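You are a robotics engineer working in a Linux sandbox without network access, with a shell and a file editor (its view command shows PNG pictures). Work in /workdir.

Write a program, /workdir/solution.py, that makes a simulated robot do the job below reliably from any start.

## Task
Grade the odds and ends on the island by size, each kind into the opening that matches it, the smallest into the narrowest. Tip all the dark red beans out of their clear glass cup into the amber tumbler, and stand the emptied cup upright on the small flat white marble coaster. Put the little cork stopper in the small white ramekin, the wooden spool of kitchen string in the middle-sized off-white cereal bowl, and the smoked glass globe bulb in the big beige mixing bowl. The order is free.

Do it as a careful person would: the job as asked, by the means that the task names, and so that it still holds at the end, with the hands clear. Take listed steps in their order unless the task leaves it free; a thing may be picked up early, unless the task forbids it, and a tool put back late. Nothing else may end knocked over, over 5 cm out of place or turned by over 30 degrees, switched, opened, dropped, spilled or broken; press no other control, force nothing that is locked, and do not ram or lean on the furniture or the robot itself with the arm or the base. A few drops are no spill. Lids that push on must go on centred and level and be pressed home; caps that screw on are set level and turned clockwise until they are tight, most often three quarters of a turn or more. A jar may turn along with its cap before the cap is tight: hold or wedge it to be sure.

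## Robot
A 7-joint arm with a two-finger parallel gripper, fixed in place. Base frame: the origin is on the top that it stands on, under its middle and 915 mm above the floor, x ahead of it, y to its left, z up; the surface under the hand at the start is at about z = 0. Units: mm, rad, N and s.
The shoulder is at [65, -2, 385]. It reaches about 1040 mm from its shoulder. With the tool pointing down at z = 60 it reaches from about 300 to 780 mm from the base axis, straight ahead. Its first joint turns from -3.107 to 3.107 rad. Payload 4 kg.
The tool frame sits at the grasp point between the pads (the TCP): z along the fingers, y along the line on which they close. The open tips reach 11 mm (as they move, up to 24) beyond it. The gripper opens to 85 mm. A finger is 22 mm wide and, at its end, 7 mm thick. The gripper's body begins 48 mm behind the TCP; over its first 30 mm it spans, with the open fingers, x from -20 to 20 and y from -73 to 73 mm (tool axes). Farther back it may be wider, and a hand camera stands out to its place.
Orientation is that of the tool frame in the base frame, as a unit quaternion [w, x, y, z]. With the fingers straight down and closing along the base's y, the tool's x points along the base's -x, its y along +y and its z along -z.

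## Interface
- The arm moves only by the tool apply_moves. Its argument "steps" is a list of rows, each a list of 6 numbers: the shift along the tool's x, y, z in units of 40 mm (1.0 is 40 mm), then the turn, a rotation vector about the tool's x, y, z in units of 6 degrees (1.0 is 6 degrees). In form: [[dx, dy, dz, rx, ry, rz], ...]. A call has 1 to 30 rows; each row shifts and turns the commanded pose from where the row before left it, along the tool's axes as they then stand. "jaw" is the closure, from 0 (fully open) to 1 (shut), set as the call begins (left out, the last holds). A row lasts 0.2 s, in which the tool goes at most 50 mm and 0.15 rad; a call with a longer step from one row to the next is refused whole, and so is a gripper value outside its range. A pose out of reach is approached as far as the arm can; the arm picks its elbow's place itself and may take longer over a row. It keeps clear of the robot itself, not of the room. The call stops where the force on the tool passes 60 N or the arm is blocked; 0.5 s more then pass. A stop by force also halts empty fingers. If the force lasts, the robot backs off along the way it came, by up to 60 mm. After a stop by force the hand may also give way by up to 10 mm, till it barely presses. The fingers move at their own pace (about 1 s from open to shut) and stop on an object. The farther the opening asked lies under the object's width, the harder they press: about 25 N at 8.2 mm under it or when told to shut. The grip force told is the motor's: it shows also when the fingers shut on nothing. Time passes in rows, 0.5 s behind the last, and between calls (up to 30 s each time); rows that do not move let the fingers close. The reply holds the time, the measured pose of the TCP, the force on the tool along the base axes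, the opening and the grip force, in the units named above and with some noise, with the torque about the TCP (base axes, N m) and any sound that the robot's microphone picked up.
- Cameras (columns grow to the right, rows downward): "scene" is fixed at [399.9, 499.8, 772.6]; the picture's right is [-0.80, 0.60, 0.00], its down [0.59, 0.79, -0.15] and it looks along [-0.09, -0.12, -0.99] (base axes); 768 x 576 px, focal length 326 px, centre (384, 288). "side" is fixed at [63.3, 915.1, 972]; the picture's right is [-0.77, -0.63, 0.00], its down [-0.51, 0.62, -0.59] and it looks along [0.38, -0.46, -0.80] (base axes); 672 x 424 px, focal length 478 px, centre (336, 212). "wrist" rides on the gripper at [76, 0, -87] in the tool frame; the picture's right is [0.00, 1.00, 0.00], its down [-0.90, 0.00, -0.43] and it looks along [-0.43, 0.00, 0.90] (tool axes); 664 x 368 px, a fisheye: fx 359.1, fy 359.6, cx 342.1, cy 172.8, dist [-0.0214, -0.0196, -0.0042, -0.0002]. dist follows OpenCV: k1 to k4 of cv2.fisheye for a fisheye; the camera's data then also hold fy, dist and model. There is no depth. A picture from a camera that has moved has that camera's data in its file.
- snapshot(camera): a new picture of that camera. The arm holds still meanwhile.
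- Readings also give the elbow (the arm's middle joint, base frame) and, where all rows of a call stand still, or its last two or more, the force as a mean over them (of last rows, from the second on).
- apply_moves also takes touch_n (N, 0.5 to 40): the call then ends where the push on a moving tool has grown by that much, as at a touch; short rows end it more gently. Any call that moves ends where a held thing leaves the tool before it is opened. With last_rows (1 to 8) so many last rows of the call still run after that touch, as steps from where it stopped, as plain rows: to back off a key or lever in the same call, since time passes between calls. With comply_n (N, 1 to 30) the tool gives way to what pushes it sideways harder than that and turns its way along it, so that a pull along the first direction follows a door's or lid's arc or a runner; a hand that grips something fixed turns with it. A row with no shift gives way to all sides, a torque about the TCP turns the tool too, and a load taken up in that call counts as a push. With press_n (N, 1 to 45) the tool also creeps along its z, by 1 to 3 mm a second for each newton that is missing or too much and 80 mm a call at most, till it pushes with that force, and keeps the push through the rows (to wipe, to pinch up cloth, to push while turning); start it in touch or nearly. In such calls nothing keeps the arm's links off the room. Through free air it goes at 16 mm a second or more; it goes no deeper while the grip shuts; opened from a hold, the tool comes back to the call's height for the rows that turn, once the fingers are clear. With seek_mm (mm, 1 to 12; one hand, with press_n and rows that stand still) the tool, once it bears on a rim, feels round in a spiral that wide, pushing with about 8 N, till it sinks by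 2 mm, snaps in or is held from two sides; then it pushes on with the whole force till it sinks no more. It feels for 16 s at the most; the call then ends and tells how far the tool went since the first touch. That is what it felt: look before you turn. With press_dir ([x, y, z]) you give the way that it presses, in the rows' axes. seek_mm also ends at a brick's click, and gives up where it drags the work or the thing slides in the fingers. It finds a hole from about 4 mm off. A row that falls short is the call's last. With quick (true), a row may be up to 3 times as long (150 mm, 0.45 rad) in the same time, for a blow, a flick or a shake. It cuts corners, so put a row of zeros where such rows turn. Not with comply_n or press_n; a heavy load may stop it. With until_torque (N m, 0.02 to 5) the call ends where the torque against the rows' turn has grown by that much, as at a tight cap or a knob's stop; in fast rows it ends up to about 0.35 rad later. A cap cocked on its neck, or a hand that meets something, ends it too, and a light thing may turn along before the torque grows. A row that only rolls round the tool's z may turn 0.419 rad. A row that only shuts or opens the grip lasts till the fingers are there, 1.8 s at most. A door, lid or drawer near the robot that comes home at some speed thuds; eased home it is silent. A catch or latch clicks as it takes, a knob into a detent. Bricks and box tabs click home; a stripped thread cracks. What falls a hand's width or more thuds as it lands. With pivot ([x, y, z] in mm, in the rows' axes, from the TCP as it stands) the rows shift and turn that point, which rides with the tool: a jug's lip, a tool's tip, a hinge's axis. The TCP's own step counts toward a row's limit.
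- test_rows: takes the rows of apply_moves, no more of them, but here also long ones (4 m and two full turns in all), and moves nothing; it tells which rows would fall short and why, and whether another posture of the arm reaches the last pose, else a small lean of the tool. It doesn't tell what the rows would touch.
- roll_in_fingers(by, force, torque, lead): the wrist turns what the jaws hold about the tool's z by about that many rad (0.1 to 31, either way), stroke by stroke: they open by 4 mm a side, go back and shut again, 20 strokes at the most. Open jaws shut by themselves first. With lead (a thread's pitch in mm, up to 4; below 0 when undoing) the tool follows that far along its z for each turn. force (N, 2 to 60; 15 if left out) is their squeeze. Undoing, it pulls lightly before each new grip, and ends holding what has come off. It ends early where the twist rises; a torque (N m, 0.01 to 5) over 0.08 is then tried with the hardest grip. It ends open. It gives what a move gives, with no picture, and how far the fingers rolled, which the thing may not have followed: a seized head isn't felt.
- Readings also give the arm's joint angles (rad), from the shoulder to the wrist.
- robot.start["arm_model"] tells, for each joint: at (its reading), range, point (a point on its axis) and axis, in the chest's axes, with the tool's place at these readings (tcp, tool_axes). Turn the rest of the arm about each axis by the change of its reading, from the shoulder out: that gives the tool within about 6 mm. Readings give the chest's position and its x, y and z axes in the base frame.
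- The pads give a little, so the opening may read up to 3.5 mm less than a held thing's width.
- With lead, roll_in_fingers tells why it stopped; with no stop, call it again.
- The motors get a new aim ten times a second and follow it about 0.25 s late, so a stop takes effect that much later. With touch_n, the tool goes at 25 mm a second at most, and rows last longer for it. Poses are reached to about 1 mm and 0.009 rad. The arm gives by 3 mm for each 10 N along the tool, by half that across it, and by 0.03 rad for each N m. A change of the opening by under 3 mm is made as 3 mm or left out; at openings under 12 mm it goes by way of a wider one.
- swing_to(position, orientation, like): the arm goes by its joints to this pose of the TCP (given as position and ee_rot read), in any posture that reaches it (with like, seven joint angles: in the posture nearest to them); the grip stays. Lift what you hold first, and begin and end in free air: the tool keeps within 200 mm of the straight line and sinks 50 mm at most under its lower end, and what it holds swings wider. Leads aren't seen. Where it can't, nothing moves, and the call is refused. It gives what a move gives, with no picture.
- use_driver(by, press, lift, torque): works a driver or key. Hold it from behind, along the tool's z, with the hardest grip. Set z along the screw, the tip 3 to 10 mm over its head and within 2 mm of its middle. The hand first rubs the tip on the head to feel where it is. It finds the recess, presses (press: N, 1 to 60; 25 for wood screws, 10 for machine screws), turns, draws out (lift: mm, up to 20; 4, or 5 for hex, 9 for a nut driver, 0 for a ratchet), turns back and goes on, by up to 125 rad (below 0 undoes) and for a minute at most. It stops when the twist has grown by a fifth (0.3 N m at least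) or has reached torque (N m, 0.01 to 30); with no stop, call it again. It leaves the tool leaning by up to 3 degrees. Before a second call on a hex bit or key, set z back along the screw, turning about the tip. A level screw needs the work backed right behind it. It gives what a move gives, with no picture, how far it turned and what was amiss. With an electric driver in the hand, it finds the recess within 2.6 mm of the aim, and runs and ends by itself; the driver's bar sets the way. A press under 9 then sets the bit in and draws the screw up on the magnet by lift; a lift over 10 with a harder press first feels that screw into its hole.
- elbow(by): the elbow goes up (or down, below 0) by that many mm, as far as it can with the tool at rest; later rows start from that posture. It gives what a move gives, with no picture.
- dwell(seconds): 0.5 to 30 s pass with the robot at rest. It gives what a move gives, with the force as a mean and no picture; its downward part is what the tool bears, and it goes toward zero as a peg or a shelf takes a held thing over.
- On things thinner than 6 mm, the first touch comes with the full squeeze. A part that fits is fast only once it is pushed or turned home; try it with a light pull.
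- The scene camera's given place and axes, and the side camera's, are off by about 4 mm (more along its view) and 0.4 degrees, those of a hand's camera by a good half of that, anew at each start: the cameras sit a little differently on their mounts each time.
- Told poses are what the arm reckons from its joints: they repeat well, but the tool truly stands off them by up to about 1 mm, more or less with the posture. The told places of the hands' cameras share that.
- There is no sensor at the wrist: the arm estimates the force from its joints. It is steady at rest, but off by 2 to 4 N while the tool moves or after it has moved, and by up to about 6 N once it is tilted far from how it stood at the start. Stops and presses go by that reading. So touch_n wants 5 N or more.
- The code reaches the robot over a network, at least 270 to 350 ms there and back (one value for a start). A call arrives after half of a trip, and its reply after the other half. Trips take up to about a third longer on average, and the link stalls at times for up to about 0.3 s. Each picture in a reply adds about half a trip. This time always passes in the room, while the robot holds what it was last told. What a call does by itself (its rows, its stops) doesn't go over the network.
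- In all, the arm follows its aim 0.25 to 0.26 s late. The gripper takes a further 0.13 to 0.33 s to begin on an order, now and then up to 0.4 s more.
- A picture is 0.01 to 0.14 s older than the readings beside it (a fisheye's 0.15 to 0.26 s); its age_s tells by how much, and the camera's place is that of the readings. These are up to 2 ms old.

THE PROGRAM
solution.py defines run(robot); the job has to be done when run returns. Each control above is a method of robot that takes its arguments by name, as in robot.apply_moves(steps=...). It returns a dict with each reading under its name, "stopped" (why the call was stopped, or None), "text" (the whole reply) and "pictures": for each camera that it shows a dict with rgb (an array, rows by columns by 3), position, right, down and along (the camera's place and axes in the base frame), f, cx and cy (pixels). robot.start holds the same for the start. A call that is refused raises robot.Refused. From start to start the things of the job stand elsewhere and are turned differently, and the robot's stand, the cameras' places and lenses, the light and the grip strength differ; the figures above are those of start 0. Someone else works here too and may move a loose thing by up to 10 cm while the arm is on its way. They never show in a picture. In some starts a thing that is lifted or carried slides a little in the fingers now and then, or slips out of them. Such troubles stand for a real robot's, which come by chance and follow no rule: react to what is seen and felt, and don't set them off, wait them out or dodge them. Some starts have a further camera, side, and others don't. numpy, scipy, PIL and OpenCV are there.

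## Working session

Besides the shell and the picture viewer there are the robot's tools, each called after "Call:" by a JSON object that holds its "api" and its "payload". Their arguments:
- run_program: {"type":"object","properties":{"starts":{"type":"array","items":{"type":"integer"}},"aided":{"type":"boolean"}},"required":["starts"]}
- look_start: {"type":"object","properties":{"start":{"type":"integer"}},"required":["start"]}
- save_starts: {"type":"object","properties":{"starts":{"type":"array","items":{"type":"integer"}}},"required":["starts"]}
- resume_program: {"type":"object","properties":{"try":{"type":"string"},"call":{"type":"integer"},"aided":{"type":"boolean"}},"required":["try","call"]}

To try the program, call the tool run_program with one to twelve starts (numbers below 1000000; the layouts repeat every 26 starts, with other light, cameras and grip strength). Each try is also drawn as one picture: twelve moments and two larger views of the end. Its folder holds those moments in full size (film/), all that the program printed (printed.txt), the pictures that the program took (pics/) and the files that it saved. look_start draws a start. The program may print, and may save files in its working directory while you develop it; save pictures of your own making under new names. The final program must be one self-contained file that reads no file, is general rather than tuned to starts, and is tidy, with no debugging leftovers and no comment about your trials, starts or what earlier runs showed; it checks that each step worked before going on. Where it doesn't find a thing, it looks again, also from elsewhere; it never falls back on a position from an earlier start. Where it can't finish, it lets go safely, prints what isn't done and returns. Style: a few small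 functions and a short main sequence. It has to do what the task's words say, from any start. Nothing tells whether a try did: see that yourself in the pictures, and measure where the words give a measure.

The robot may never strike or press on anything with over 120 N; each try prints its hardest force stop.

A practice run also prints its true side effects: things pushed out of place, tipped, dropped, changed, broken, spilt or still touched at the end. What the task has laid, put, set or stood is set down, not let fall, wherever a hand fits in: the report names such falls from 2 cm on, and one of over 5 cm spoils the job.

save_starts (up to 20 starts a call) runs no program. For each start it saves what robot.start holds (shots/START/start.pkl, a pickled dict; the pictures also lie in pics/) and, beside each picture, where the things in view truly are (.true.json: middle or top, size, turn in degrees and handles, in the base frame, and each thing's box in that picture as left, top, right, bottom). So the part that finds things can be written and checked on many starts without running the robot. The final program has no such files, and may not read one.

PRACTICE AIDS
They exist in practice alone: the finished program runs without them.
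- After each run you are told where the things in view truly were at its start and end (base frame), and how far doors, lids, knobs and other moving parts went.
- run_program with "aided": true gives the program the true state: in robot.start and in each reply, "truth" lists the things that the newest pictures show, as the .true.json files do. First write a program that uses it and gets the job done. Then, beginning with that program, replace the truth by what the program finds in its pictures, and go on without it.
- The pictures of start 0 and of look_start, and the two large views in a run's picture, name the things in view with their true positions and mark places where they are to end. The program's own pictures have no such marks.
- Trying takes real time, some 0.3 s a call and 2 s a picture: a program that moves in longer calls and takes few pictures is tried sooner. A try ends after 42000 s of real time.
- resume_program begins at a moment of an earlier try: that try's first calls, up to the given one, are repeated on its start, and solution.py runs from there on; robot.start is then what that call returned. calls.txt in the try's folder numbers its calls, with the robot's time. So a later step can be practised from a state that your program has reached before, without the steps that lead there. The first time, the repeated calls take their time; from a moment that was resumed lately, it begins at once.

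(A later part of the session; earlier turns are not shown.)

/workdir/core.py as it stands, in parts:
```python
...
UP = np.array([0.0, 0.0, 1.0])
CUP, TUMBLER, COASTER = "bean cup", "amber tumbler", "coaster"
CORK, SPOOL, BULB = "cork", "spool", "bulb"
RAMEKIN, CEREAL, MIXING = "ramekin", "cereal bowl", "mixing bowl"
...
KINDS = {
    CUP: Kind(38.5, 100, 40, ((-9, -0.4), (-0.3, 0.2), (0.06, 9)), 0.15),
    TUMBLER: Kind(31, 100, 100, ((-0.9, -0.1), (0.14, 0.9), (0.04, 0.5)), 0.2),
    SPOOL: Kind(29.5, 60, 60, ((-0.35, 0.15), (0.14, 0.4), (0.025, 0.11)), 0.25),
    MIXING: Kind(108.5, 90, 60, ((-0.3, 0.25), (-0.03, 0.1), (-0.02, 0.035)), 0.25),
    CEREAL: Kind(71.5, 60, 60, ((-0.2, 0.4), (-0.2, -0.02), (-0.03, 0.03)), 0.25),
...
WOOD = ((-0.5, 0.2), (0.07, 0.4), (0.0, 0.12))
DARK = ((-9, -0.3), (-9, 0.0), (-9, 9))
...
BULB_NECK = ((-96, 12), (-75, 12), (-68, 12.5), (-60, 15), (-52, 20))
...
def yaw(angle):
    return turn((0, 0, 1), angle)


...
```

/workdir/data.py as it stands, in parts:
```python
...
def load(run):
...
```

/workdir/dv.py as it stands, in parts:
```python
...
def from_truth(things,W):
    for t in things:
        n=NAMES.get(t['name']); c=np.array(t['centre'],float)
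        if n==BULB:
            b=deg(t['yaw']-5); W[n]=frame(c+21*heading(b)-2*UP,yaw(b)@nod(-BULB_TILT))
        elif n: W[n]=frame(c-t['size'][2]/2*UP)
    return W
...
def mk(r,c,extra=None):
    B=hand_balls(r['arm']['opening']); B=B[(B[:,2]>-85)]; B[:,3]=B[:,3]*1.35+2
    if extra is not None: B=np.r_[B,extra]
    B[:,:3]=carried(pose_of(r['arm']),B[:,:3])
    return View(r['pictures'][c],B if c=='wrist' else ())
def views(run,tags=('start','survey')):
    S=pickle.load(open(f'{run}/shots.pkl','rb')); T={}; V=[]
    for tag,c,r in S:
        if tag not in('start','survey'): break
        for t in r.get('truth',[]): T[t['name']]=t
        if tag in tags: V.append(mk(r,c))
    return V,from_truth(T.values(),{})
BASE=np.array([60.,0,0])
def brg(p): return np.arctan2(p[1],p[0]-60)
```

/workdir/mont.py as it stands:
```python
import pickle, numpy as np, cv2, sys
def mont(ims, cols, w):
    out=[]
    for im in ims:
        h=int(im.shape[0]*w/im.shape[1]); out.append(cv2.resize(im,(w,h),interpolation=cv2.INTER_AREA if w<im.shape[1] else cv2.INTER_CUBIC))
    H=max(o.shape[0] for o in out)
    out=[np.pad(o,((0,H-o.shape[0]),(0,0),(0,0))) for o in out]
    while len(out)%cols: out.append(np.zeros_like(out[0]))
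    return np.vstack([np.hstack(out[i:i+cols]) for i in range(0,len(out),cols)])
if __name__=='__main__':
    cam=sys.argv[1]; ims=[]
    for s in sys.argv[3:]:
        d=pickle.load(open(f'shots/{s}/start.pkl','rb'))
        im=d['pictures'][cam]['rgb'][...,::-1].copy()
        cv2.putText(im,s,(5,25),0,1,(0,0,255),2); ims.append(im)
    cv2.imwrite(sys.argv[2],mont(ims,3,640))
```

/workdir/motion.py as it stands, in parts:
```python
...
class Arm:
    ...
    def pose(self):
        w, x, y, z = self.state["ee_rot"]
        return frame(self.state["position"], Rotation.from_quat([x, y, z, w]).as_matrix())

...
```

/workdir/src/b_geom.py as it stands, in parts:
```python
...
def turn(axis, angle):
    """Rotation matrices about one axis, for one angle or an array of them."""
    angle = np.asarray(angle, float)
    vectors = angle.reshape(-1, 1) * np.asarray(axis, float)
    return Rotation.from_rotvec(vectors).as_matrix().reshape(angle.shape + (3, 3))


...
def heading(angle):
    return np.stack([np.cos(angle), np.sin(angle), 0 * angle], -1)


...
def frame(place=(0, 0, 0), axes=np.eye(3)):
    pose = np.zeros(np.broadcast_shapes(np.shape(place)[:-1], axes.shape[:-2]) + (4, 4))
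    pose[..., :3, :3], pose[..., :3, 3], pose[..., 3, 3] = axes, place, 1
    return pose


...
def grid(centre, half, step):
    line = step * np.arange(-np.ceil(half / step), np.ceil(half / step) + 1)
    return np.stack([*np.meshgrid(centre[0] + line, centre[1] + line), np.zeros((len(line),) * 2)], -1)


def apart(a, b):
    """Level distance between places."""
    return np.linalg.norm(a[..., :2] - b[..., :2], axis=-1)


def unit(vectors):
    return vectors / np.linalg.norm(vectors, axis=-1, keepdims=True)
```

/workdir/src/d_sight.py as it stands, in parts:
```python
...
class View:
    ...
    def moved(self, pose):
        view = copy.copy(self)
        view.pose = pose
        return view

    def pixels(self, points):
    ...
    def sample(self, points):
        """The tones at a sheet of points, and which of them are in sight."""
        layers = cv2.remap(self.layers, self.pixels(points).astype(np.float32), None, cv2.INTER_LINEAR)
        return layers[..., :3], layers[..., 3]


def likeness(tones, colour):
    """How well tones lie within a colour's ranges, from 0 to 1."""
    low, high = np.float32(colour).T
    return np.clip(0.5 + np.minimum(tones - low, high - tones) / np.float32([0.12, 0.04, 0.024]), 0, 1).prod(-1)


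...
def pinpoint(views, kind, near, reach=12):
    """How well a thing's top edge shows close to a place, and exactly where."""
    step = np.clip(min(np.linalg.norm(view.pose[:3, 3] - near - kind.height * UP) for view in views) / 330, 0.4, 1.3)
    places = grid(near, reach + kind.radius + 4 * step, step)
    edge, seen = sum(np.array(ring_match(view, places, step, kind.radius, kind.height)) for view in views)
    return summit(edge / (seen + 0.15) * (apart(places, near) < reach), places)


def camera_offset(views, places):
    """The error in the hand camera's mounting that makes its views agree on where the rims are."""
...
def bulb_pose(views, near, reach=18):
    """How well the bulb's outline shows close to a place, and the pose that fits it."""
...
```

```bash
cd /workdir; cat dv.py e1.py e2.py; cat tr.py sh.py; cat solution.py | head -40
```

```text
from core import *
import core,pickle,glob,sys,time,json
from mont import mont
np.set_printoptions(precision=1,suppress=True,linewidth=220)
NAMES={'bean cup':CUP,'amber tumbler':TUMBLER,'marble coaster':COASTER,'cork stopper':CORK,'ramekin':RAMEKIN,'kitchen string spool':SPOOL,'cereal bowl':CEREAL,'smoked globe bulb':BULB,'mixing bowl':MIXING,'slotted wooden block':'block'}
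def from_truth(things,W):
    for t in things:
        n=NAMES.get(t['name']); c=np.array(t['centre'],float)
        if n==BULB:
            b=deg(t['yaw']-5); W[n]=frame(c+21*heading(b)-2*UP,yaw(b)@nod(-BULB_TILT))
        elif n: W[n]=frame(c-t['size'][2]/2*UP)
    return W
def pose_of(a):
    w,x,y,z=a['ee_rot']; return frame(a['position'],Rotation.from_quat([x,y,z,w]).as_matrix())
def mk(r,c,extra=None):
    B=hand_balls(r['arm']['opening']); B=B[(B[:,2]>-85)]; B[:,3]=B[:,3]*1.35+2
    if extra is not None: B=np.r_[B,extra]
    B[:,:3]=carried(pose_of(r['arm']),B[:,:3])
    return View(r['pictures'][c],B if c=='wrist' else ())
def views(run,tags=('start','survey')):
    S=pickle.load(open(f'{run}/shots.pkl','rb')); T={}; V=[]
    for tag,c,r in S:
        if tag not in('start','survey'): break
        for t in r.get('truth',[]): T[t['name']]=t
        if tag in tags: V.append(mk(r,c))
    return V,from_truth(T.values(),{})
BASE=np.array([60.,0,0])
def brg(p): return np.arctan2(p[1],p[0]-60)
from dv import *
ims=[]
for run in sorted(glob.glob('runs/01[01]_*'))[int(sys.argv[1])::2]:
    V,W=views(run); t=time.time(); b=np.mean([brg(W[n][:3,3]) for n in KINDS]); c=BASE+620*heading(b)
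    P={}; out=''
    for n,k in KINDS.items():
        taken=[(p,KINDS[m].radius) for m,p in P.items()]
        s,P[n]=search(V,k,c,600,3,taken)
        f,_=search(V,k,c,600,3,[(W[m][:3,3],KINDS[m].radius) for m in KINDS])
        out+=f'|{n[:3]} {s:.2f}/{f:.2f}'.replace('0.','.')
    H=[v for v in V if v.on_hand]; off=camera_offset(H,P); H=[v.moved(v.pose@off) for v in H]
    E=[apart(pinpoint(H,KINDS[n],P[n])[1],W[n][:3,3]) for n in P]
    print(run[-2:],out,np.round(E).astype(int),round(time.time()-t))
    T=tall_clutter(H+[v for v in V if not v.on_hand],c); im=np.zeros((350,350,3),np.uint8); q=lambda p:(int((p[0]-c[0])/4+175),int(175-(p[1]-c[1])/4))
    for x,y,_,r,top in T: cv2.circle(im,q((x,y)),7,(0,0,255) if top>300 else (0,160,255),-1)
    for n in W: cv2.circle(im,q(W[n][:3,3]),int(KINDS[n].radius/4) if n in KINDS else 3,(255,255,255),1)
    cv2.circle(im,q(BASE),12,(0,255,0),1); cv2.imwrite(f'v/cl{run[-2:]}.png',im)
from dv import *
import itertools
M=pickle.load(open('mount.pkl','rb')); ims=[]
for run in sorted(glob.glob('runs/01[01]_*'))[::3]:
    V,W=views(run); b=np.mean([brg(W[n][:3,3]) for n in KINDS]); c=BASE+560*heading(b); p=M[run]
    H=[v.moved(v.pose@frame(p[:3],turn(p[3:],1/500))) for v in V if v.on_hand]
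    P=grid(c,640,2.5); T=[]
    for v in H:
        t,s=v.sample(P); y=t[...,1]-t[...,0]*.5; y=cv2.GaussianBlur(y,(0,0),1)-cv2.GaussianBlur(y,(0,0),4); s=cv2.erode(s,np.ones((9,9)))
        T.append(s*y/np.sqrt(cv2.blur(y*y,(9,9))+.004**2))
    best=np.max([cv2.blur(a*b,(15,15)) for a,b in itertools.combinations(T,2)],0)
    im=cv2.applyColorMap(np.uint8(np.clip(best,0,1)*255),cv2.COLORMAP_TURBO); q=lambda p:(int((p[0]-c[0])/2.5+256),int(256+(p[1]-c[1])/2.5))
    for n in W: cv2.circle(im,q(W[n][:3,3]),int(KINDS[n].radius/2.5) if n in KINDS else 5,(255,255,255),1)
    cv2.circle(im,q(BASE),20,(0,255,0),1); ims.append(im[::-1])
cv2.imwrite('v/a.png',mont(ims,4,400))
import pickle,sys,numpy as np
S=pickle.load(open(f'runs/{sys.argv[1]}/shots.pkl','rb'))
for n,c,r in S:
    for t in r.get('truth',[]):
        if sys.argv[2] in t['name'] and (len(sys.argv)<4 or sys.argv[3] in n): print(n,c,np.round(r['arm']['position']),r['arm']['opening'],{k:v for k,v in t.items() if k not in('name','box','foot_top_z')})
import pickle,cv2,sys,numpy as np,re
from mont import mont
S=pickle.load(open(f'runs/{sys.argv[1]}/shots.pkl','rb'))
ims=[]
for n,c,r in S:
    if c==sys.argv[2] and re.search(sys.argv[3],str(n)):
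        im=r['pictures'][c]['rgb'][...,::-1].copy(); cv2.putText(im,str(n)[-14:],(5,25),0,1,(0,0,255),2); ims.append(im)
cv2.imwrite('v/a.png',mont(ims,4,450))
import sys,os,pickle,time
sys.path.insert(0,'/workdir')
from plans import *
def run(robot):
    sys.stdout=open('log.txt','w',buffering=1)
    W=from_truth(robot.start['truth'],{})
    arm=Arm(robot)
    def moment(q,load):
        pose,pl,ln=arm.chain(q); sh,el,wr,tcp=pl[1],pl[3],pl[5],pose[:3,3]
        pts=[(2.327,sh+(el-sh)*.508),(1.608,el+(wr-el)*.504),(.678,wr+(tcp-wr)*.147),(.5,wr+(tcp-wr)*.44),(1.1,wr+(tcp-wr)*.72),(load,tcp)]
        return (sum(k*np.cross(p-sh,-UP) for k,p in pts)*9.81e-3)@ln[1]
    def log(tag,goal):
        s=arm.state; e=(arm.pose-goal)[:3,3]@yaw(b)
        print(tag,s['t'],'err',e.round(1),'r',round(np.hypot(*(arm.pose[:2,3]-[60,0]))),'z',s['position'][2],'F',(np.array(s['force'])@yaw(b)).round(1),'M0',round(moment(arm.angles,0),1),arm.angles[1:6].round(2),s['stopped'] and s['stopped'][:40])
    b=arm.bearing(W[CUP][:3,3])
    arm.swing(frame(arm.shoulder*[1,1,0]+520*heading(b)+380*UP,aim(b,deg(60))))
    G=frame(W[CUP][:3,3],yaw(b))@frame((-2,0,60),aim(0,deg(20)))
    arm.reach(backed(G,150),obst(W)); arm.glide(G,step=15); log('at',G)
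    arm.glide(raised(G,30),step=5); log('empty up',raised(G,30)); arm.glide(G,step=5); log('at',G)
    arm.jaws(0); log('shut',G)
    for k in range(5):
        H=G.copy(); H[:3,3]-=k*12*heading(b)
        arm.glide(H,step=3); log('in',H)
        arm.glide(raised(H,16),step=1); log('slow',raised(H,16))
        arm.state=robot.dwell(seconds=3); log('dwell',raised(H,16))
        up=arm.pose[2,3]>H[2,3]+12
        if up:
            for st in (5,10,20):
                arm.glide(raised(H,100),step=st); log(f'step{st}',raised(H,100)); arm.glide(raised(H,16),step=10)
        arm.glide(H,step=3)
        if up and k>0: break
    arm.jaws(85)
```

```bash
cd /workdir; cat > e3.py <<'EOF'
from dv import *
import itertools
M=pickle.load(open('mount.pkl','rb')); ims=[]
def bare_top(H,P):
    T=[]
    for v in H:
        t,s=v.sample(P); y=t[...,1]-t[...,0]*.5; y=cv2.GaussianBlur(y,(0,0),1)-cv2.GaussianBlur(y,(0,0),4); s=cv2.erode(s,np.ones((9,9)))
        T.append(s*y/np.sqrt(cv2.blur(y*y,(9,9))+.004**2))
    return np.max([cv2.blur(a*b,(15,15)) for a,b in itertools.combinations(T,2)],0)>.55
for run in sorted(glob.glob('runs/01[01]_*'))[::3]:
    V,W=views(run); b=np.mean([brg(W[n][:3,3]) for n in KINDS]); c=BASE+560*heading(b); p=M[run]
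    H=[v.moved(v.pose@frame(p[:3],turn(p[3:],1/500))) for v in V if v.on_hand]
    P=grid(c,640,2.5); bare=bare_top(H,P)
    A=H+[v for v in V if not v.on_hand]
    S=[v.sample(P+110*UP) for v in A]
    seen=sum(s for _,s in S); wood=sum(likeness(t,WOOD)*s for t,s in S)/(seen+.5); dark=sum(likeness(t,DARK)*s for t,s in S)/(seen+.5)
    im=np.uint8(np.dstack([dark*255,bare*110,wood*255]).clip(0,255)).copy(); q=lambda p:(int((p[0]-c[0])/2.5+256),int(256+(p[1]-c[1])/2.5))
    for n in W: cv2.circle(im,q(W[n][:3,3]),int(KINDS[n].radius/2.5) if n in KINDS else 5,(255,255,255),1)
    cv2.circle(im,q(BASE),20,(0,255,0),1); ims.append(im[::-1])
cv2.imwrite('v/a.png',mont(ims,4,400))
EOF
python e3.py; python - <<'EOF'
from dv import *
R={}
for s in range(26):
    W={}
    for f in glob.glob(f'shots/{s}/pics/*.true.json'): from_truth(json.load(open(f))['things'],W)
    for n in W: R.setdefault(n,[]).append(apart(W[n][:3,3],BASE))
for n in R: print(n,np.sort(R[n]).round().astype(int))
EOF
```

```text
bean cup [587 588 607 610 630 668 682 697 701 720 757 758 773 784 789 789 831 870 875 885 892 902 917 925 929 974]
amber tumbler [459 473 504 594 621 630 630 636 644 650 702 711 721 737 752 764 786 787 791 797 813 827 881 883 927 938]
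coaster [672 701 734 739 760 776 779 781 792 811 820 826 829 833 841 856 856 874 895 896 898 909 940 941 948 954]
cork [474 497 504 508 541 545 573 577 581 609 615 626 629 660 669 669 681 700 709 721 732 741 744 748 757 787]
ramekin [463 506 529 535 535 543 544 553 561 565 568 576 587 596 597 597 604 607 629 630 662 680 689 689 703 738]
spool [380 464 495 536 544 557 564 583 596 610 615 625 628 629 644 646 675 688 700 704 762 763 780 794 811 833]
cereal bowl [331 332 358 371 392 397 402 406 411 414 414 427 433 435 439 442 445 455 465 471 483 485 520 534 537 562]
bulb [520 538 541 571 573 584 631 634 635 639 647 649 650 651 654 662 665 672 675 689 694 696 697 700 706 716]
mixing bowl [294 300 308 320 329 336 337 339 341 348 351 355 358 368 374 378 381 387 390 394 400 400 408 409 410 431]
block [233 239 312 312 320 322 331 336 352 374]
```

View /workdir/v/a.png

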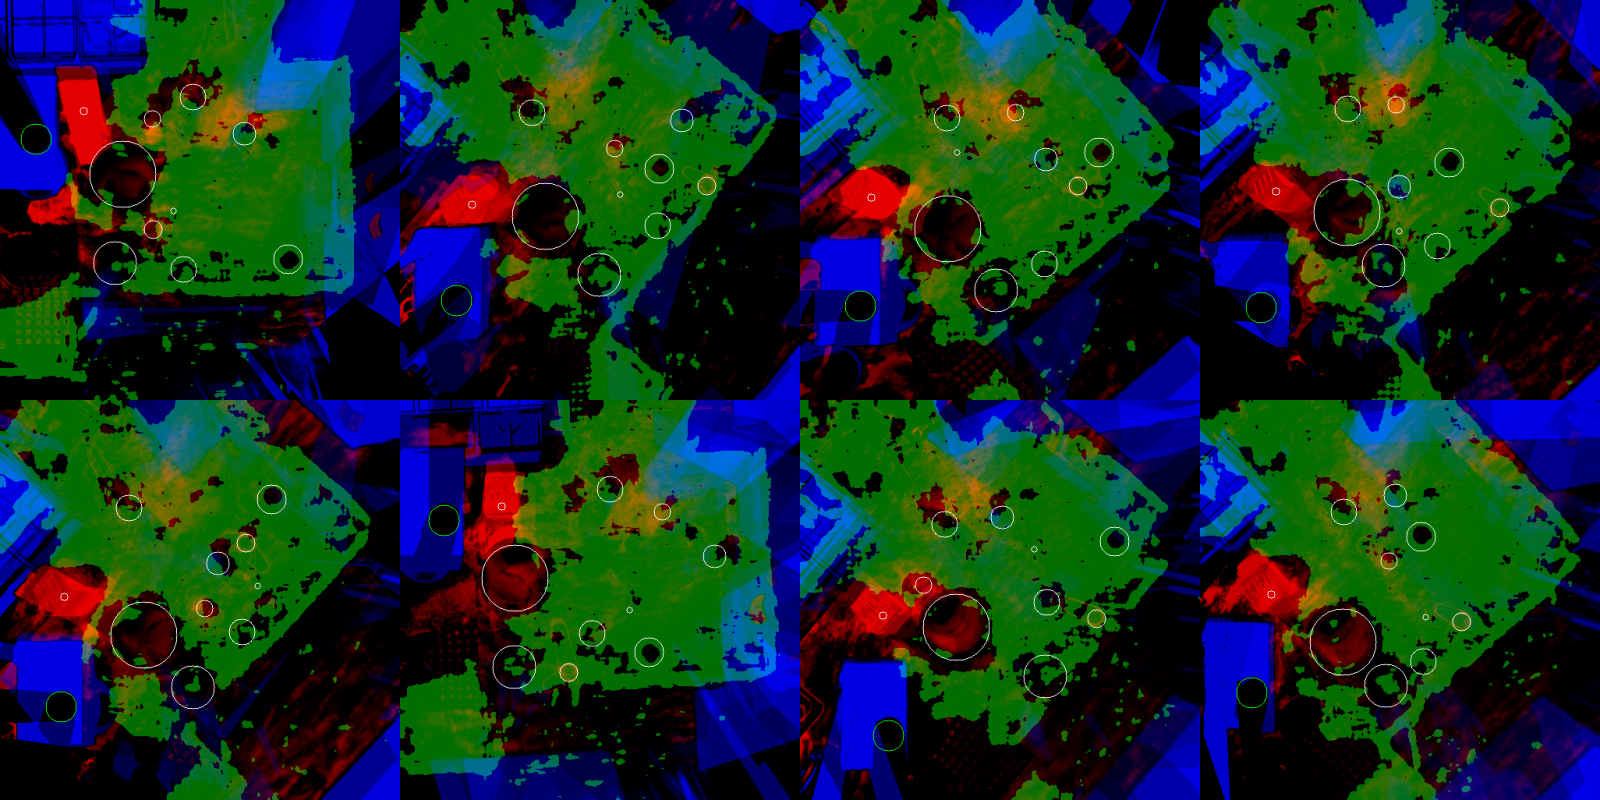

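```bash
cd /workdir; ls runs | tr '\n' ' '; cat > e4.py <<'EOF'
from dv import *
M=pickle.load(open('mount.pkl','rb'))
def err(p,T): 
    d=(p-T)[:3,3]@yaw(np.arctan2(T[1,0],T[0,0])); a=np.degrees(np.arctan2(p[1,0],p[0,0])-np.arctan2(T[1,0],T[0,0])); return d[:2].round(),round((a+180)%360-180)
for run in sorted(glob.glob('runs/01[01]_*')):
    V,W=views(run); p=M[run]
    H=[v.moved(v.pose@frame(p[:3],turn(p[3:],1/500))) for v in V if v.on_hand]
    t=time.time(); s,P=bulb_pose(H,W[BULB][:3,3]*[1,1,0]+[3,-2,0]); T=W[BULB]
    print(run,round(float(s),2),err(P,T),'rel',round(np.degrees(np.arctan2(T[1,0],T[0,0])-brg(T[:3,3]))),round(time.time()-t,1))
EOF
python e4.py
```

```text
003_start0 004_start0 004_start26 005_start1 005_start3 006_start18 006_start3 007_start8 008_start12 008_start14 008_start20 008_start21 008_start24 008_start5 009_start12 009_start20 009_start21 009_start5 010_start40 010_start41 010_start42 010_start43 010_start44 010_start45 010_start46 010_start47 010_start48 010_start49 010_start50 010_start51 011_start52 011_start53 011_start55 011_start58 011_start59 011_start60 011_start61 011_start62 011_start63 011_start65 012_start21 012_start22 runs/010_start40 0.22 (array([-4.,  3.]), -2) rel -99 1.7
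runs/010_start41 0.2 (array([-1.,  3.]), -15) rel -105 2.1
runs/010_start42 0.31 (array([-3.,  2.]), -4) rel -110 1.5
runs/010_start43 0.13 (array([1., 2.]), 127) rel -102 1.7
runs/010_start44 0.35 (array([-5.,  2.]), -1) rel -107 1.4
runs/010_start45 0.18 (array([-3.,  3.]), -1) rel -107 1.4
runs/010_start46 0.26 (array([-3.,  3.]), -1) rel -109 1.5
runs/010_start47 0.3 (array([-3.,  4.]), 2) rel -110 1.7
runs/010_start48 0.34 (array([-6.,  3.]), -1) rel -107 1.4
runs/010_start49 0.32 (array([-6.,  2.]), 0) rel -109 1.8
runs/010_start50 0.09 (array([-0.,  2.]), 147) rel -105 1.3
runs/010_start51 0.2 (array([-3.,  3.]), -2) rel -101 1.5
runs/011_start52 0.22 (array([-5.,  2.]), -1) rel -108 1.7
runs/011_start53 0.34 (array([-5.,  2.]), -1) rel -104 1.8
runs/011_start55 0.24 (array([-4.,  3.]), -3) rel -110 1.6
runs/011_start58 0.18 (array([-5.,  5.]), 0) rel -93 1.6
runs/011_start59 0.17 (array([-4.,  3.]), -2) rel -92 1.7
runs/011_start60 0.23 (array([-5.,  1.]), -3) rel -98 1.6
runs/011_start61 0.26 (array([-5.,  2.]), -4) rel -110 1.7
runs/011_start62 0.28 (array([-3.,  3.]), 0) rel -100 1.6
runs/011_start63 0.18 (array([-3.,  2.]), -1) rel -103 1.5
runs/011_start65 0.25 (array([-3.,  3.]), 0) rel -105 1.7
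```

```bash
cd /workdir; cat > e5.py <<'EOF'
from dv import *
def err(p,T): 
    d=(p-T)[:3,3]@yaw(np.arctan2(T[1,0],T[0,0])); a=np.degrees(np.arctan2(p[1,0],p[0,0])-np.arctan2(T[1,0],T[0,0])); return d[:2].round(),round((a+180)%360-180)
ims=[]
for run in sorted(glob.glob('runs/008_*')):
    S=pickle.load(open(f'{run}/shots.pkl','rb')); V,W=views(run); H=[v for v in V if v.on_hand]
    off=camera_offset(H,{n:W[n][:3,3]*[1,1,0] for n in KINDS}); T=W[BULB]; out=''
    for tag,c,r in S:
        if tag in('smoked globe bulb hover','smoked globe bulb pre'):
            v=mk(r,c); v=v.moved(v.pose@off); s,P=bulb_pose([v],T[:3,3]*[1,1,0]); out+=f' {s:.2f} {err(P,T)}'
            im=r['pictures'][c]['rgb'][...,::-1].copy()
            ray=unit(P[:3,3]-v.pose[:3,3]); a=unit(np.cross(P[:3,0],ray)); b=np.cross(ray,a)
            pts=[P[:3,3]+44*(np.cos(t)*a+np.sin(t)*b) for t in np.arange(0,6.3,.2)]+[P[:3,3]+l*P[:3,0]+sg*w*a for l,w in BULB_NECK for sg in(1,-1)]
            for p in v.pixels(np.array(pts)): cv2.circle(im,p.astype(int).tolist(),2,(0,0,255),-1)
            ims.append(im)
    print(run,out)
cv2.imwrite('v/a.png',mont(ims[:12],4,450))
EOF
python e5.py
```

```text
runs/008_start12  0.48 (array([-3.,  2.]), -2) 0.58 (array([5., 4.]), -4)
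runs/008_start14  0.51 (array([-3.,  3.]), 0) 0.57 (array([-4.,  1.]), -3)
runs/008_start20  0.48 (array([0., 6.]), -3) 0.54 (array([-1.,  3.]), -6)
runs/008_start21  0.51 (array([-1.,  3.]), -1) 0.57 (array([-4.,  1.]), -2)
runs/008_start24  0.51 (array([-3.,  3.]), -1) 0.63 (array([-7.,  1.]), -3)
runs/008_start5  0.47 (array([-1.,  4.]), -1) 0.62 (array([-4.,  1.]), -3)
```

View /workdir/v/a.png

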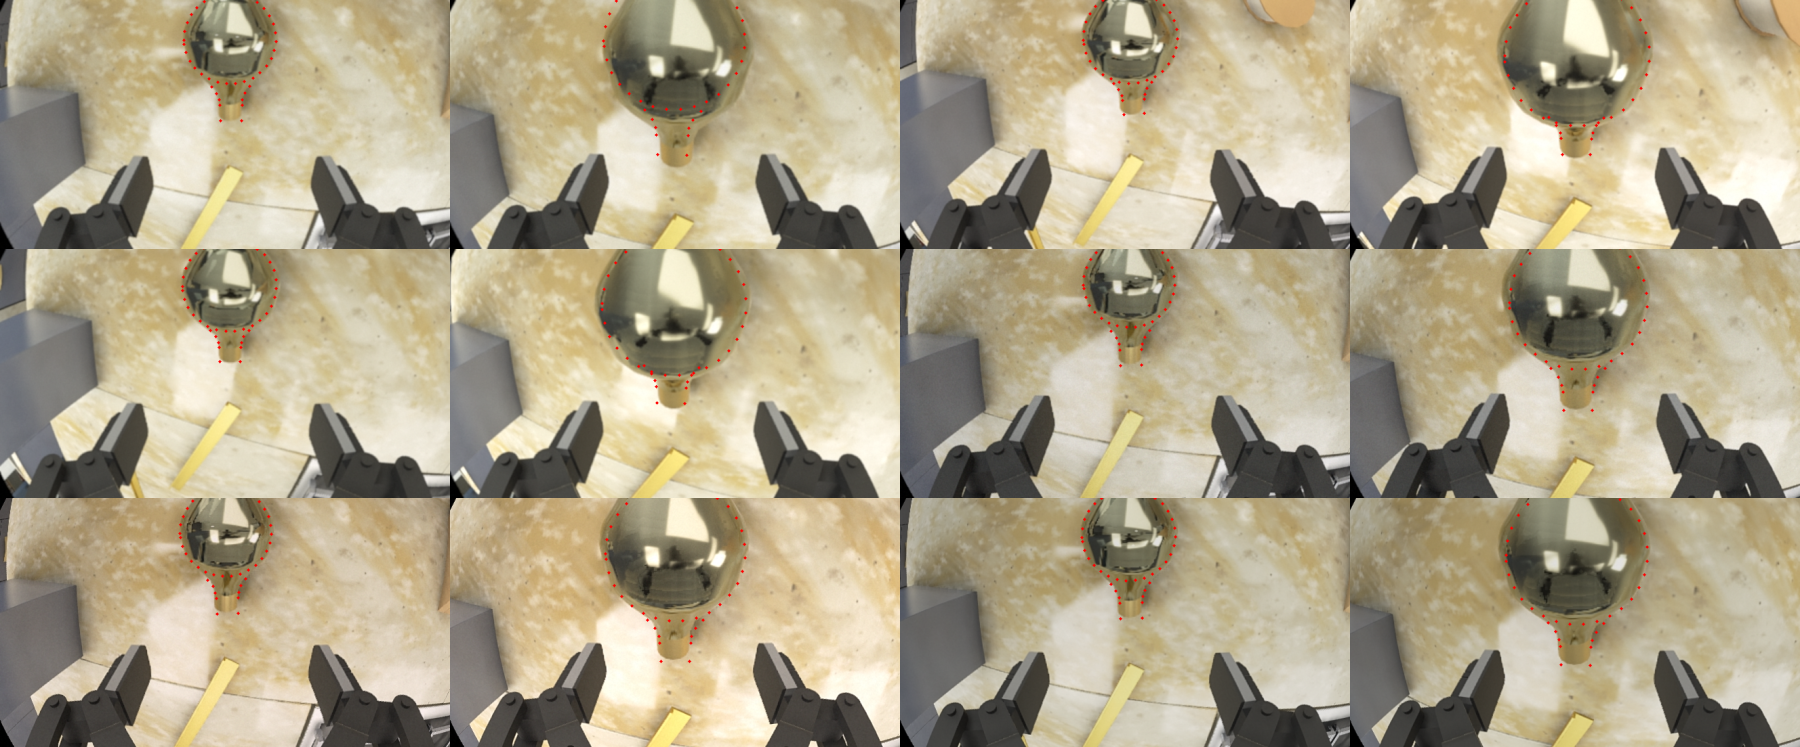

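```bash
cd /workdir; cat > e6.py <<'EOF'
from dv import *
M=pickle.load(open('mount.pkl','rb')); ims=[]
for run in sorted(glob.glob('runs/01[01]_*'))[4:22:4]:
    S=pickle.load(open(f'{run}/shots.pkl','rb')); V,W=views(run); p=M[run]; T=W[BULB]
    R=[r['pictures'][c]['rgb'] for t,c,r in S]
    H=[(v.moved(v.pose@frame(p[:3],turn(p[3:],1/500))),im) for v,im in zip(V,R) if v.on_hand]
    H=sorted(H,key=lambda h:-h[0].sample(T[:3,3][None,None])[1][0,0]*1e3+np.linalg.norm(h[0].pose[:3,3]-T[:3,3])+300*abs(unit(h[0].pose[:3,3]-T[:3,3])@T[:3,0]))[:2]
    for v,im in H:
        ray=unit(T[:3,3]-v.pose[:3,3]); a=unit(np.cross(T[:3,0],ray)); s,w=np.meshgrid(np.arange(-110,70,.4),np.arange(-60,60,.4))
        P=T[:3,3]+s[...,None]*T[:3,0]+w[...,None]*a
        o=cv2.remap(im[...,::-1],v.pixels(P).astype(np.float32),None,cv2.INTER_CUBIC).copy()
        for x in range(-100,70,20):
            for y in range(-40,60,20): cv2.circle(o,(int((x+110)/.4),int((y+60)/.4)),2,(0,0,255) if x or y else (255,0,0),-1)
        cv2.putText(o,f'{unit(ray)@T[:3,0]:.2f}',(5,20),0,.7,(0,0,255),2); ims.append(o)
cv2.imwrite('v/a.png',mont(ims[:9],3,450))
EOF
python e6.py; python - <<'EOF'
import json,glob
for s in (0,1,2):
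  for t in json.load(open(glob.glob(f'/workdir/shots/{s}/pics/*scene.true.json')[0]))['things']:
    if 'bulb' in t['name']: print(t)
EOF
```

```text
{'name': 'smoked globe bulb', 'centre': [262.0, 648.0, 44.0], 'size': [141.0, 88.0, 93.0], 'yaw': -32.0, 'tilt': 21, 'foot_top_z': [-16.0, 103.0], 'box': [445, 338, 504, 380]}
{'name': 'smoked globe bulb', 'centre': [396.0, 580.0, 44.0], 'size': [141.0, 88.0, 93.0], 'yaw': -41.0, 'tilt': 21, 'foot_top_z': [-16.0, 103.0], 'box': [354, 369, 406, 417]}
{'name': 'smoked globe bulb', 'centre': [360.0, 567.0, 44.0], 'size': [141.0, 88.0, 93.0], 'yaw': -42.0, 'tilt': 21, 'foot_top_z': [-16.0, 103.0], 'box': [395, 389, 435, 455]}
```

View /workdir/v/a.png

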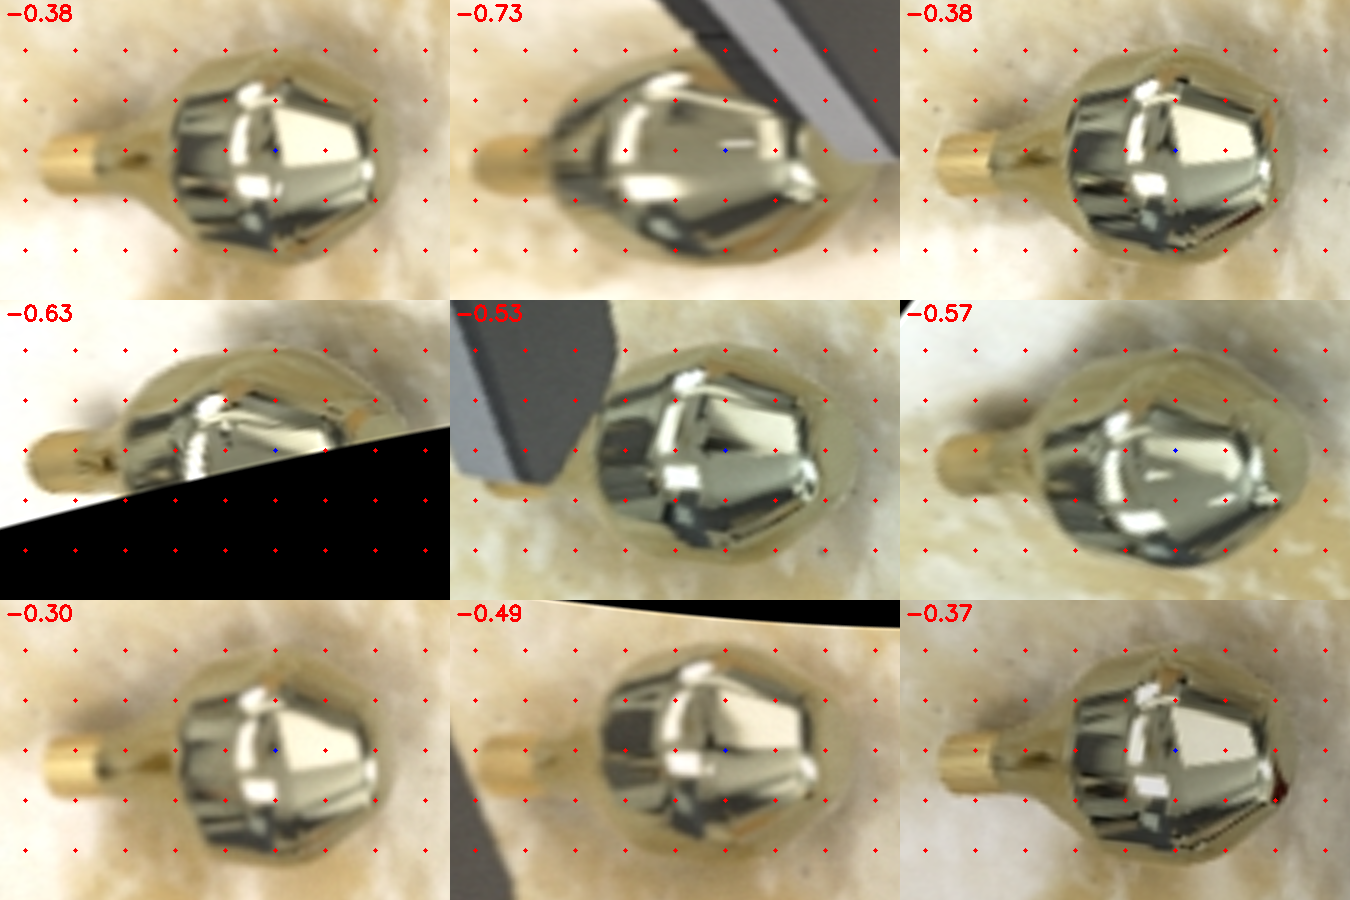

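```bash
cd /workdir; cat > e7.py <<'EOF'
from dv import *
import collections
rng=np.random.default_rng(0)
ST={'kitchen string spool':(SPOOL,CEREAL),'cork stopper':(CORK,RAMEKIN),'bean cup':(CUP,COASTER),'smoked globe bulb':(None,MIXING)}
R=collections.defaultdict(list)
for run in sorted(glob.glob('runs/008_*')):
    S=pickle.load(open(f'{run}/shots.pkl','rb')); V,W=views(run); H=[v for v in V if v.on_hand]
    off=camera_offset(H,{n:W[n][:3,3]*[1,1,0] for n in KINDS})
    for tag,c,r in S:
        if c!='wrist' or tag=='survey': continue
        from_truth(r['truth'],W)
        a,_,st=tag.rpartition(' '); n=None
        if a in ST: n=ST[a][0] if st in('hover','pre','at') else ST[a][1] if st in('over','down','away') else None
        elif tag in('up','45','75','90','105','120'): n=TUMBLER
        if not n: continue
        v=mk(r,c); v=v.moved(v.pose@off); T=W[n][:3,3]*[1,1,0]
        s,p=pinpoint([v],KINDS[n],T+[2,-2,0]); d=(p-T)@yaw(brg(T))
        f=max(pinpoint([v],KINDS[n],T+rng.uniform(25,80)*heading(rng.uniform(0,7)))[0] for k in range(6))
        R[n,st].append(f'{s:.2f}/{f:.2f}({d[0]:.0f},{d[1]:.0f})'.replace('0.','.'))
for k in R: print(k,*R[k])
EOF
python e7.py
```

```text
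('mixing bowl', 'over') .46/.16(-2,0) .30/.27(-5,-1) .41/.21(-8,3) .54/.06(0,1) .57/.27(-1,0) .46/.37(-1,0)
('mixing bowl', 'down') .28/.09(-7,2) .12/.18(1,-1) .16/.07(-3,8) .22/.02(-3,5) .29/.22(-9,-0) .27/.11(-7,2)
('mixing bowl', 'away') .61/.16(-2,0) .62/.14(-3,1) .65/.14(-1,3) .55/.08(-0,1) .62/.14(-1,0) .63/.13(-1,1)
('spool', 'hover') .79/.17(-1,-1) .75/.16(-2,-1) .82/.19(0,1) .79/.15(1,1) .80/.20(-1,-1) .77/.18(-0,-0) .81/.15(1,-0)
('spool', 'pre') .79/.12(-1,-1) .76/.17(-2,-1) .82/.17(0,1) .76/.17(1,0) .14/.78(6,7) .79/.22(-0,-1) .80/.17(0,-0)
('spool', 'at') .68/.16(0,-0) .57/.15(-2,-1) .62/.14(1,0) .63/.18(0,0) .68/.30(-0,-1) .67/.18(1,0)
('cereal bowl', 'over') .59/.23(-1,-0) .55/.15(-1,-0) .55/.49(1,4) .54/.24(1,1) .60/.15(-0,-1) .55/.27(1,1)
('cereal bowl', 'down') .69/.17(-3,-0) .71/.22(-2,-0) .69/.30(0,3) .68/.14(1,1) .69/.15(-2,-1) .70/.20(0,0)
('cereal bowl', 'away') .75/.21(-2,-0) .74/.28(-1,-0) .72/.30(1,3) .69/.21(1,1) .80/.20(-1,-1) .74/.19(1,1)
('cork', 'hover') .75/.26(-1,-0) .80/.28(-0,1) .81/.37(1,2) .81/.28(0,1) .76/.24(-1,-0) .73/.26(1,0)
('cork', 'pre') .66/.21(-1,-0) .72/.21(-0,1) .77/.22(1,2) .71/.19(1,1) .69/.26(-1,-0) .63/.25(0,0)
('cork', 'at') .62/.38(-1,0) .65/.43(-1,1) .65/.30(0,1) .61/.23(0,0) .58/.21(-1,0) .60/.31(0,-0)
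('ramekin', 'over') .72/.28(-0,-1) .71/.29(-1,-0) .74/.22(2,3) .69/.15(2,0) .70/.13(-0,-0) .75/.27(1,1)
('ramekin', 'down') .68/.12(-3,-1) .73/.15(-2,-0) .70/.14(-0,2) .69/.14(0,0) .72/.19(-1,-0) .70/.27(-1,-0)
('ramekin', 'away') .80/.13(-1,-1) .80/.23(-1,0) .80/.23(0,2) .77/.35(1,0) .81/.14(-0,-0) .81/.32(1,0)
('bean cup', 'hover') .37/.17(-3,2) .42/.29(-3,-0) .55/.43(0,2) .43/.21(1,2) .57/.25(-1,-2) .36/.24(3,-1)
('bean cup', 'pre') .40/.10(-2,1) .44/.18(-2,-0) .55/.15(0,3) .37/.27(0,1) .58/.18(-1,-2) .37/.12(2,0)
('bean cup', 'at') .37/.19(-2,2) .35/.19(-3,-0) .49/.31(2,3) .24/.27(1,2) .56/.15(1,-2) .33/.18(4,-0)
('amber tumbler', 'up') .29/.22(-7,-5) .14/.11(8,2) .22/.30(7,6) .00/.00(-63,-16) .26/.22(5,-13) .32/.30(-8,4)
('amber tumbler', '45') .44/.29(-1,-1) .17/.24(7,-0) .21/.22(9,0) .73/.16(1,1) .36/.21(0,1) .27/.25(12,1)
('amber tumbler', '75') .74/.33(-0,-1) .10/.27(9,8) .77/.31(-3,-0) .72/.30(0,1) .72/.21(1,-1) .19/.32(2,-11)
('amber tumbler', '90') .45/.31(-0,-2) .19/.34(3,1) .69/.36(-3,-0) .68/.21(0,1) .74/.21(3,-1) .16/.29(8,-0)
('amber tumbler', '105') .65/.30(1,-2) .13/.17(14,1) .46/.41(-4,0) .37/.27(0,-1) .49/.30(3,-3) .06/.26(-3,7)
('amber tumbler', '120') .41/.22(2,-3) .12/.31(12,6) .08/.10(6,7) .52/.30(0,-1) .11/.28(-0,-13) .09/.34(-10,-4)
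('coaster', 'over') .59/.36(-3,-0) .70/.29(-1,0) .71/.24(1,1) .52/.27(-1,-1) .60/.07(-1,0) .70/.16(-0,-1)
('coaster', 'down') .60/.29(-3,-0) .59/.10(-2,-0) .56/.16(0,2) .50/.24(-1,0) .46/.14(-1,-1) .61/.11(-0,-1)
('coaster', 'away') .71/.27(-3,-1) .69/.10(-2,-1) .65/.24(1,2) .72/.19(0,-0) .61/.27(-2,-0) .71/.21(0,-0)
```

```bash
cd /workdir; cat > e8.py <<'EOF'
from dv import *
ims=[]
for run in ['runs/008_start12','runs/008_start14','runs/008_start5','runs/008_start24']:
    S=pickle.load(open(f'{run}/shots.pkl','rb')); V,W=views(run)
    for tag,c,r in S:
        if c=='wrist' and tag in('45','75','120','back'):
            v=mk(r,c); im=r['pictures'][c]['rgb'][...,::-1].copy()
            for p in v.pixels(W[TUMBLER][:3,3]+100*UP+31*heading(np.arange(0,6.3,.3))): cv2.circle(im,p.astype(int).tolist(),2,(0,255,0),-1)
            cv2.putText(im,run[-2:]+' '+tag,(5,25),0,1,(0,0,255),2); ims.append(im)
cv2.imwrite('v/a.png',mont(ims,4,450))
EOF
python e8.py; grep -h "^bean cup \[" runs/008_*/log.txt
```

```text
bean cup [14.1 21.1 11.7 25.  65.  40. ]
bean cup [ 20.5  22.   13.4  30.   50.  -10. ]
bean cup [22.  14.2 10.4 45.  50.  80. ]
bean cup [ 16.   22.   12.9  30.  -65.    0. ]
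bean cup [ 5.9 22.  10.4 45.  50.  80. ]
bean cup [ 21.3  22.   13.4  30.   50.  -10. ]
```

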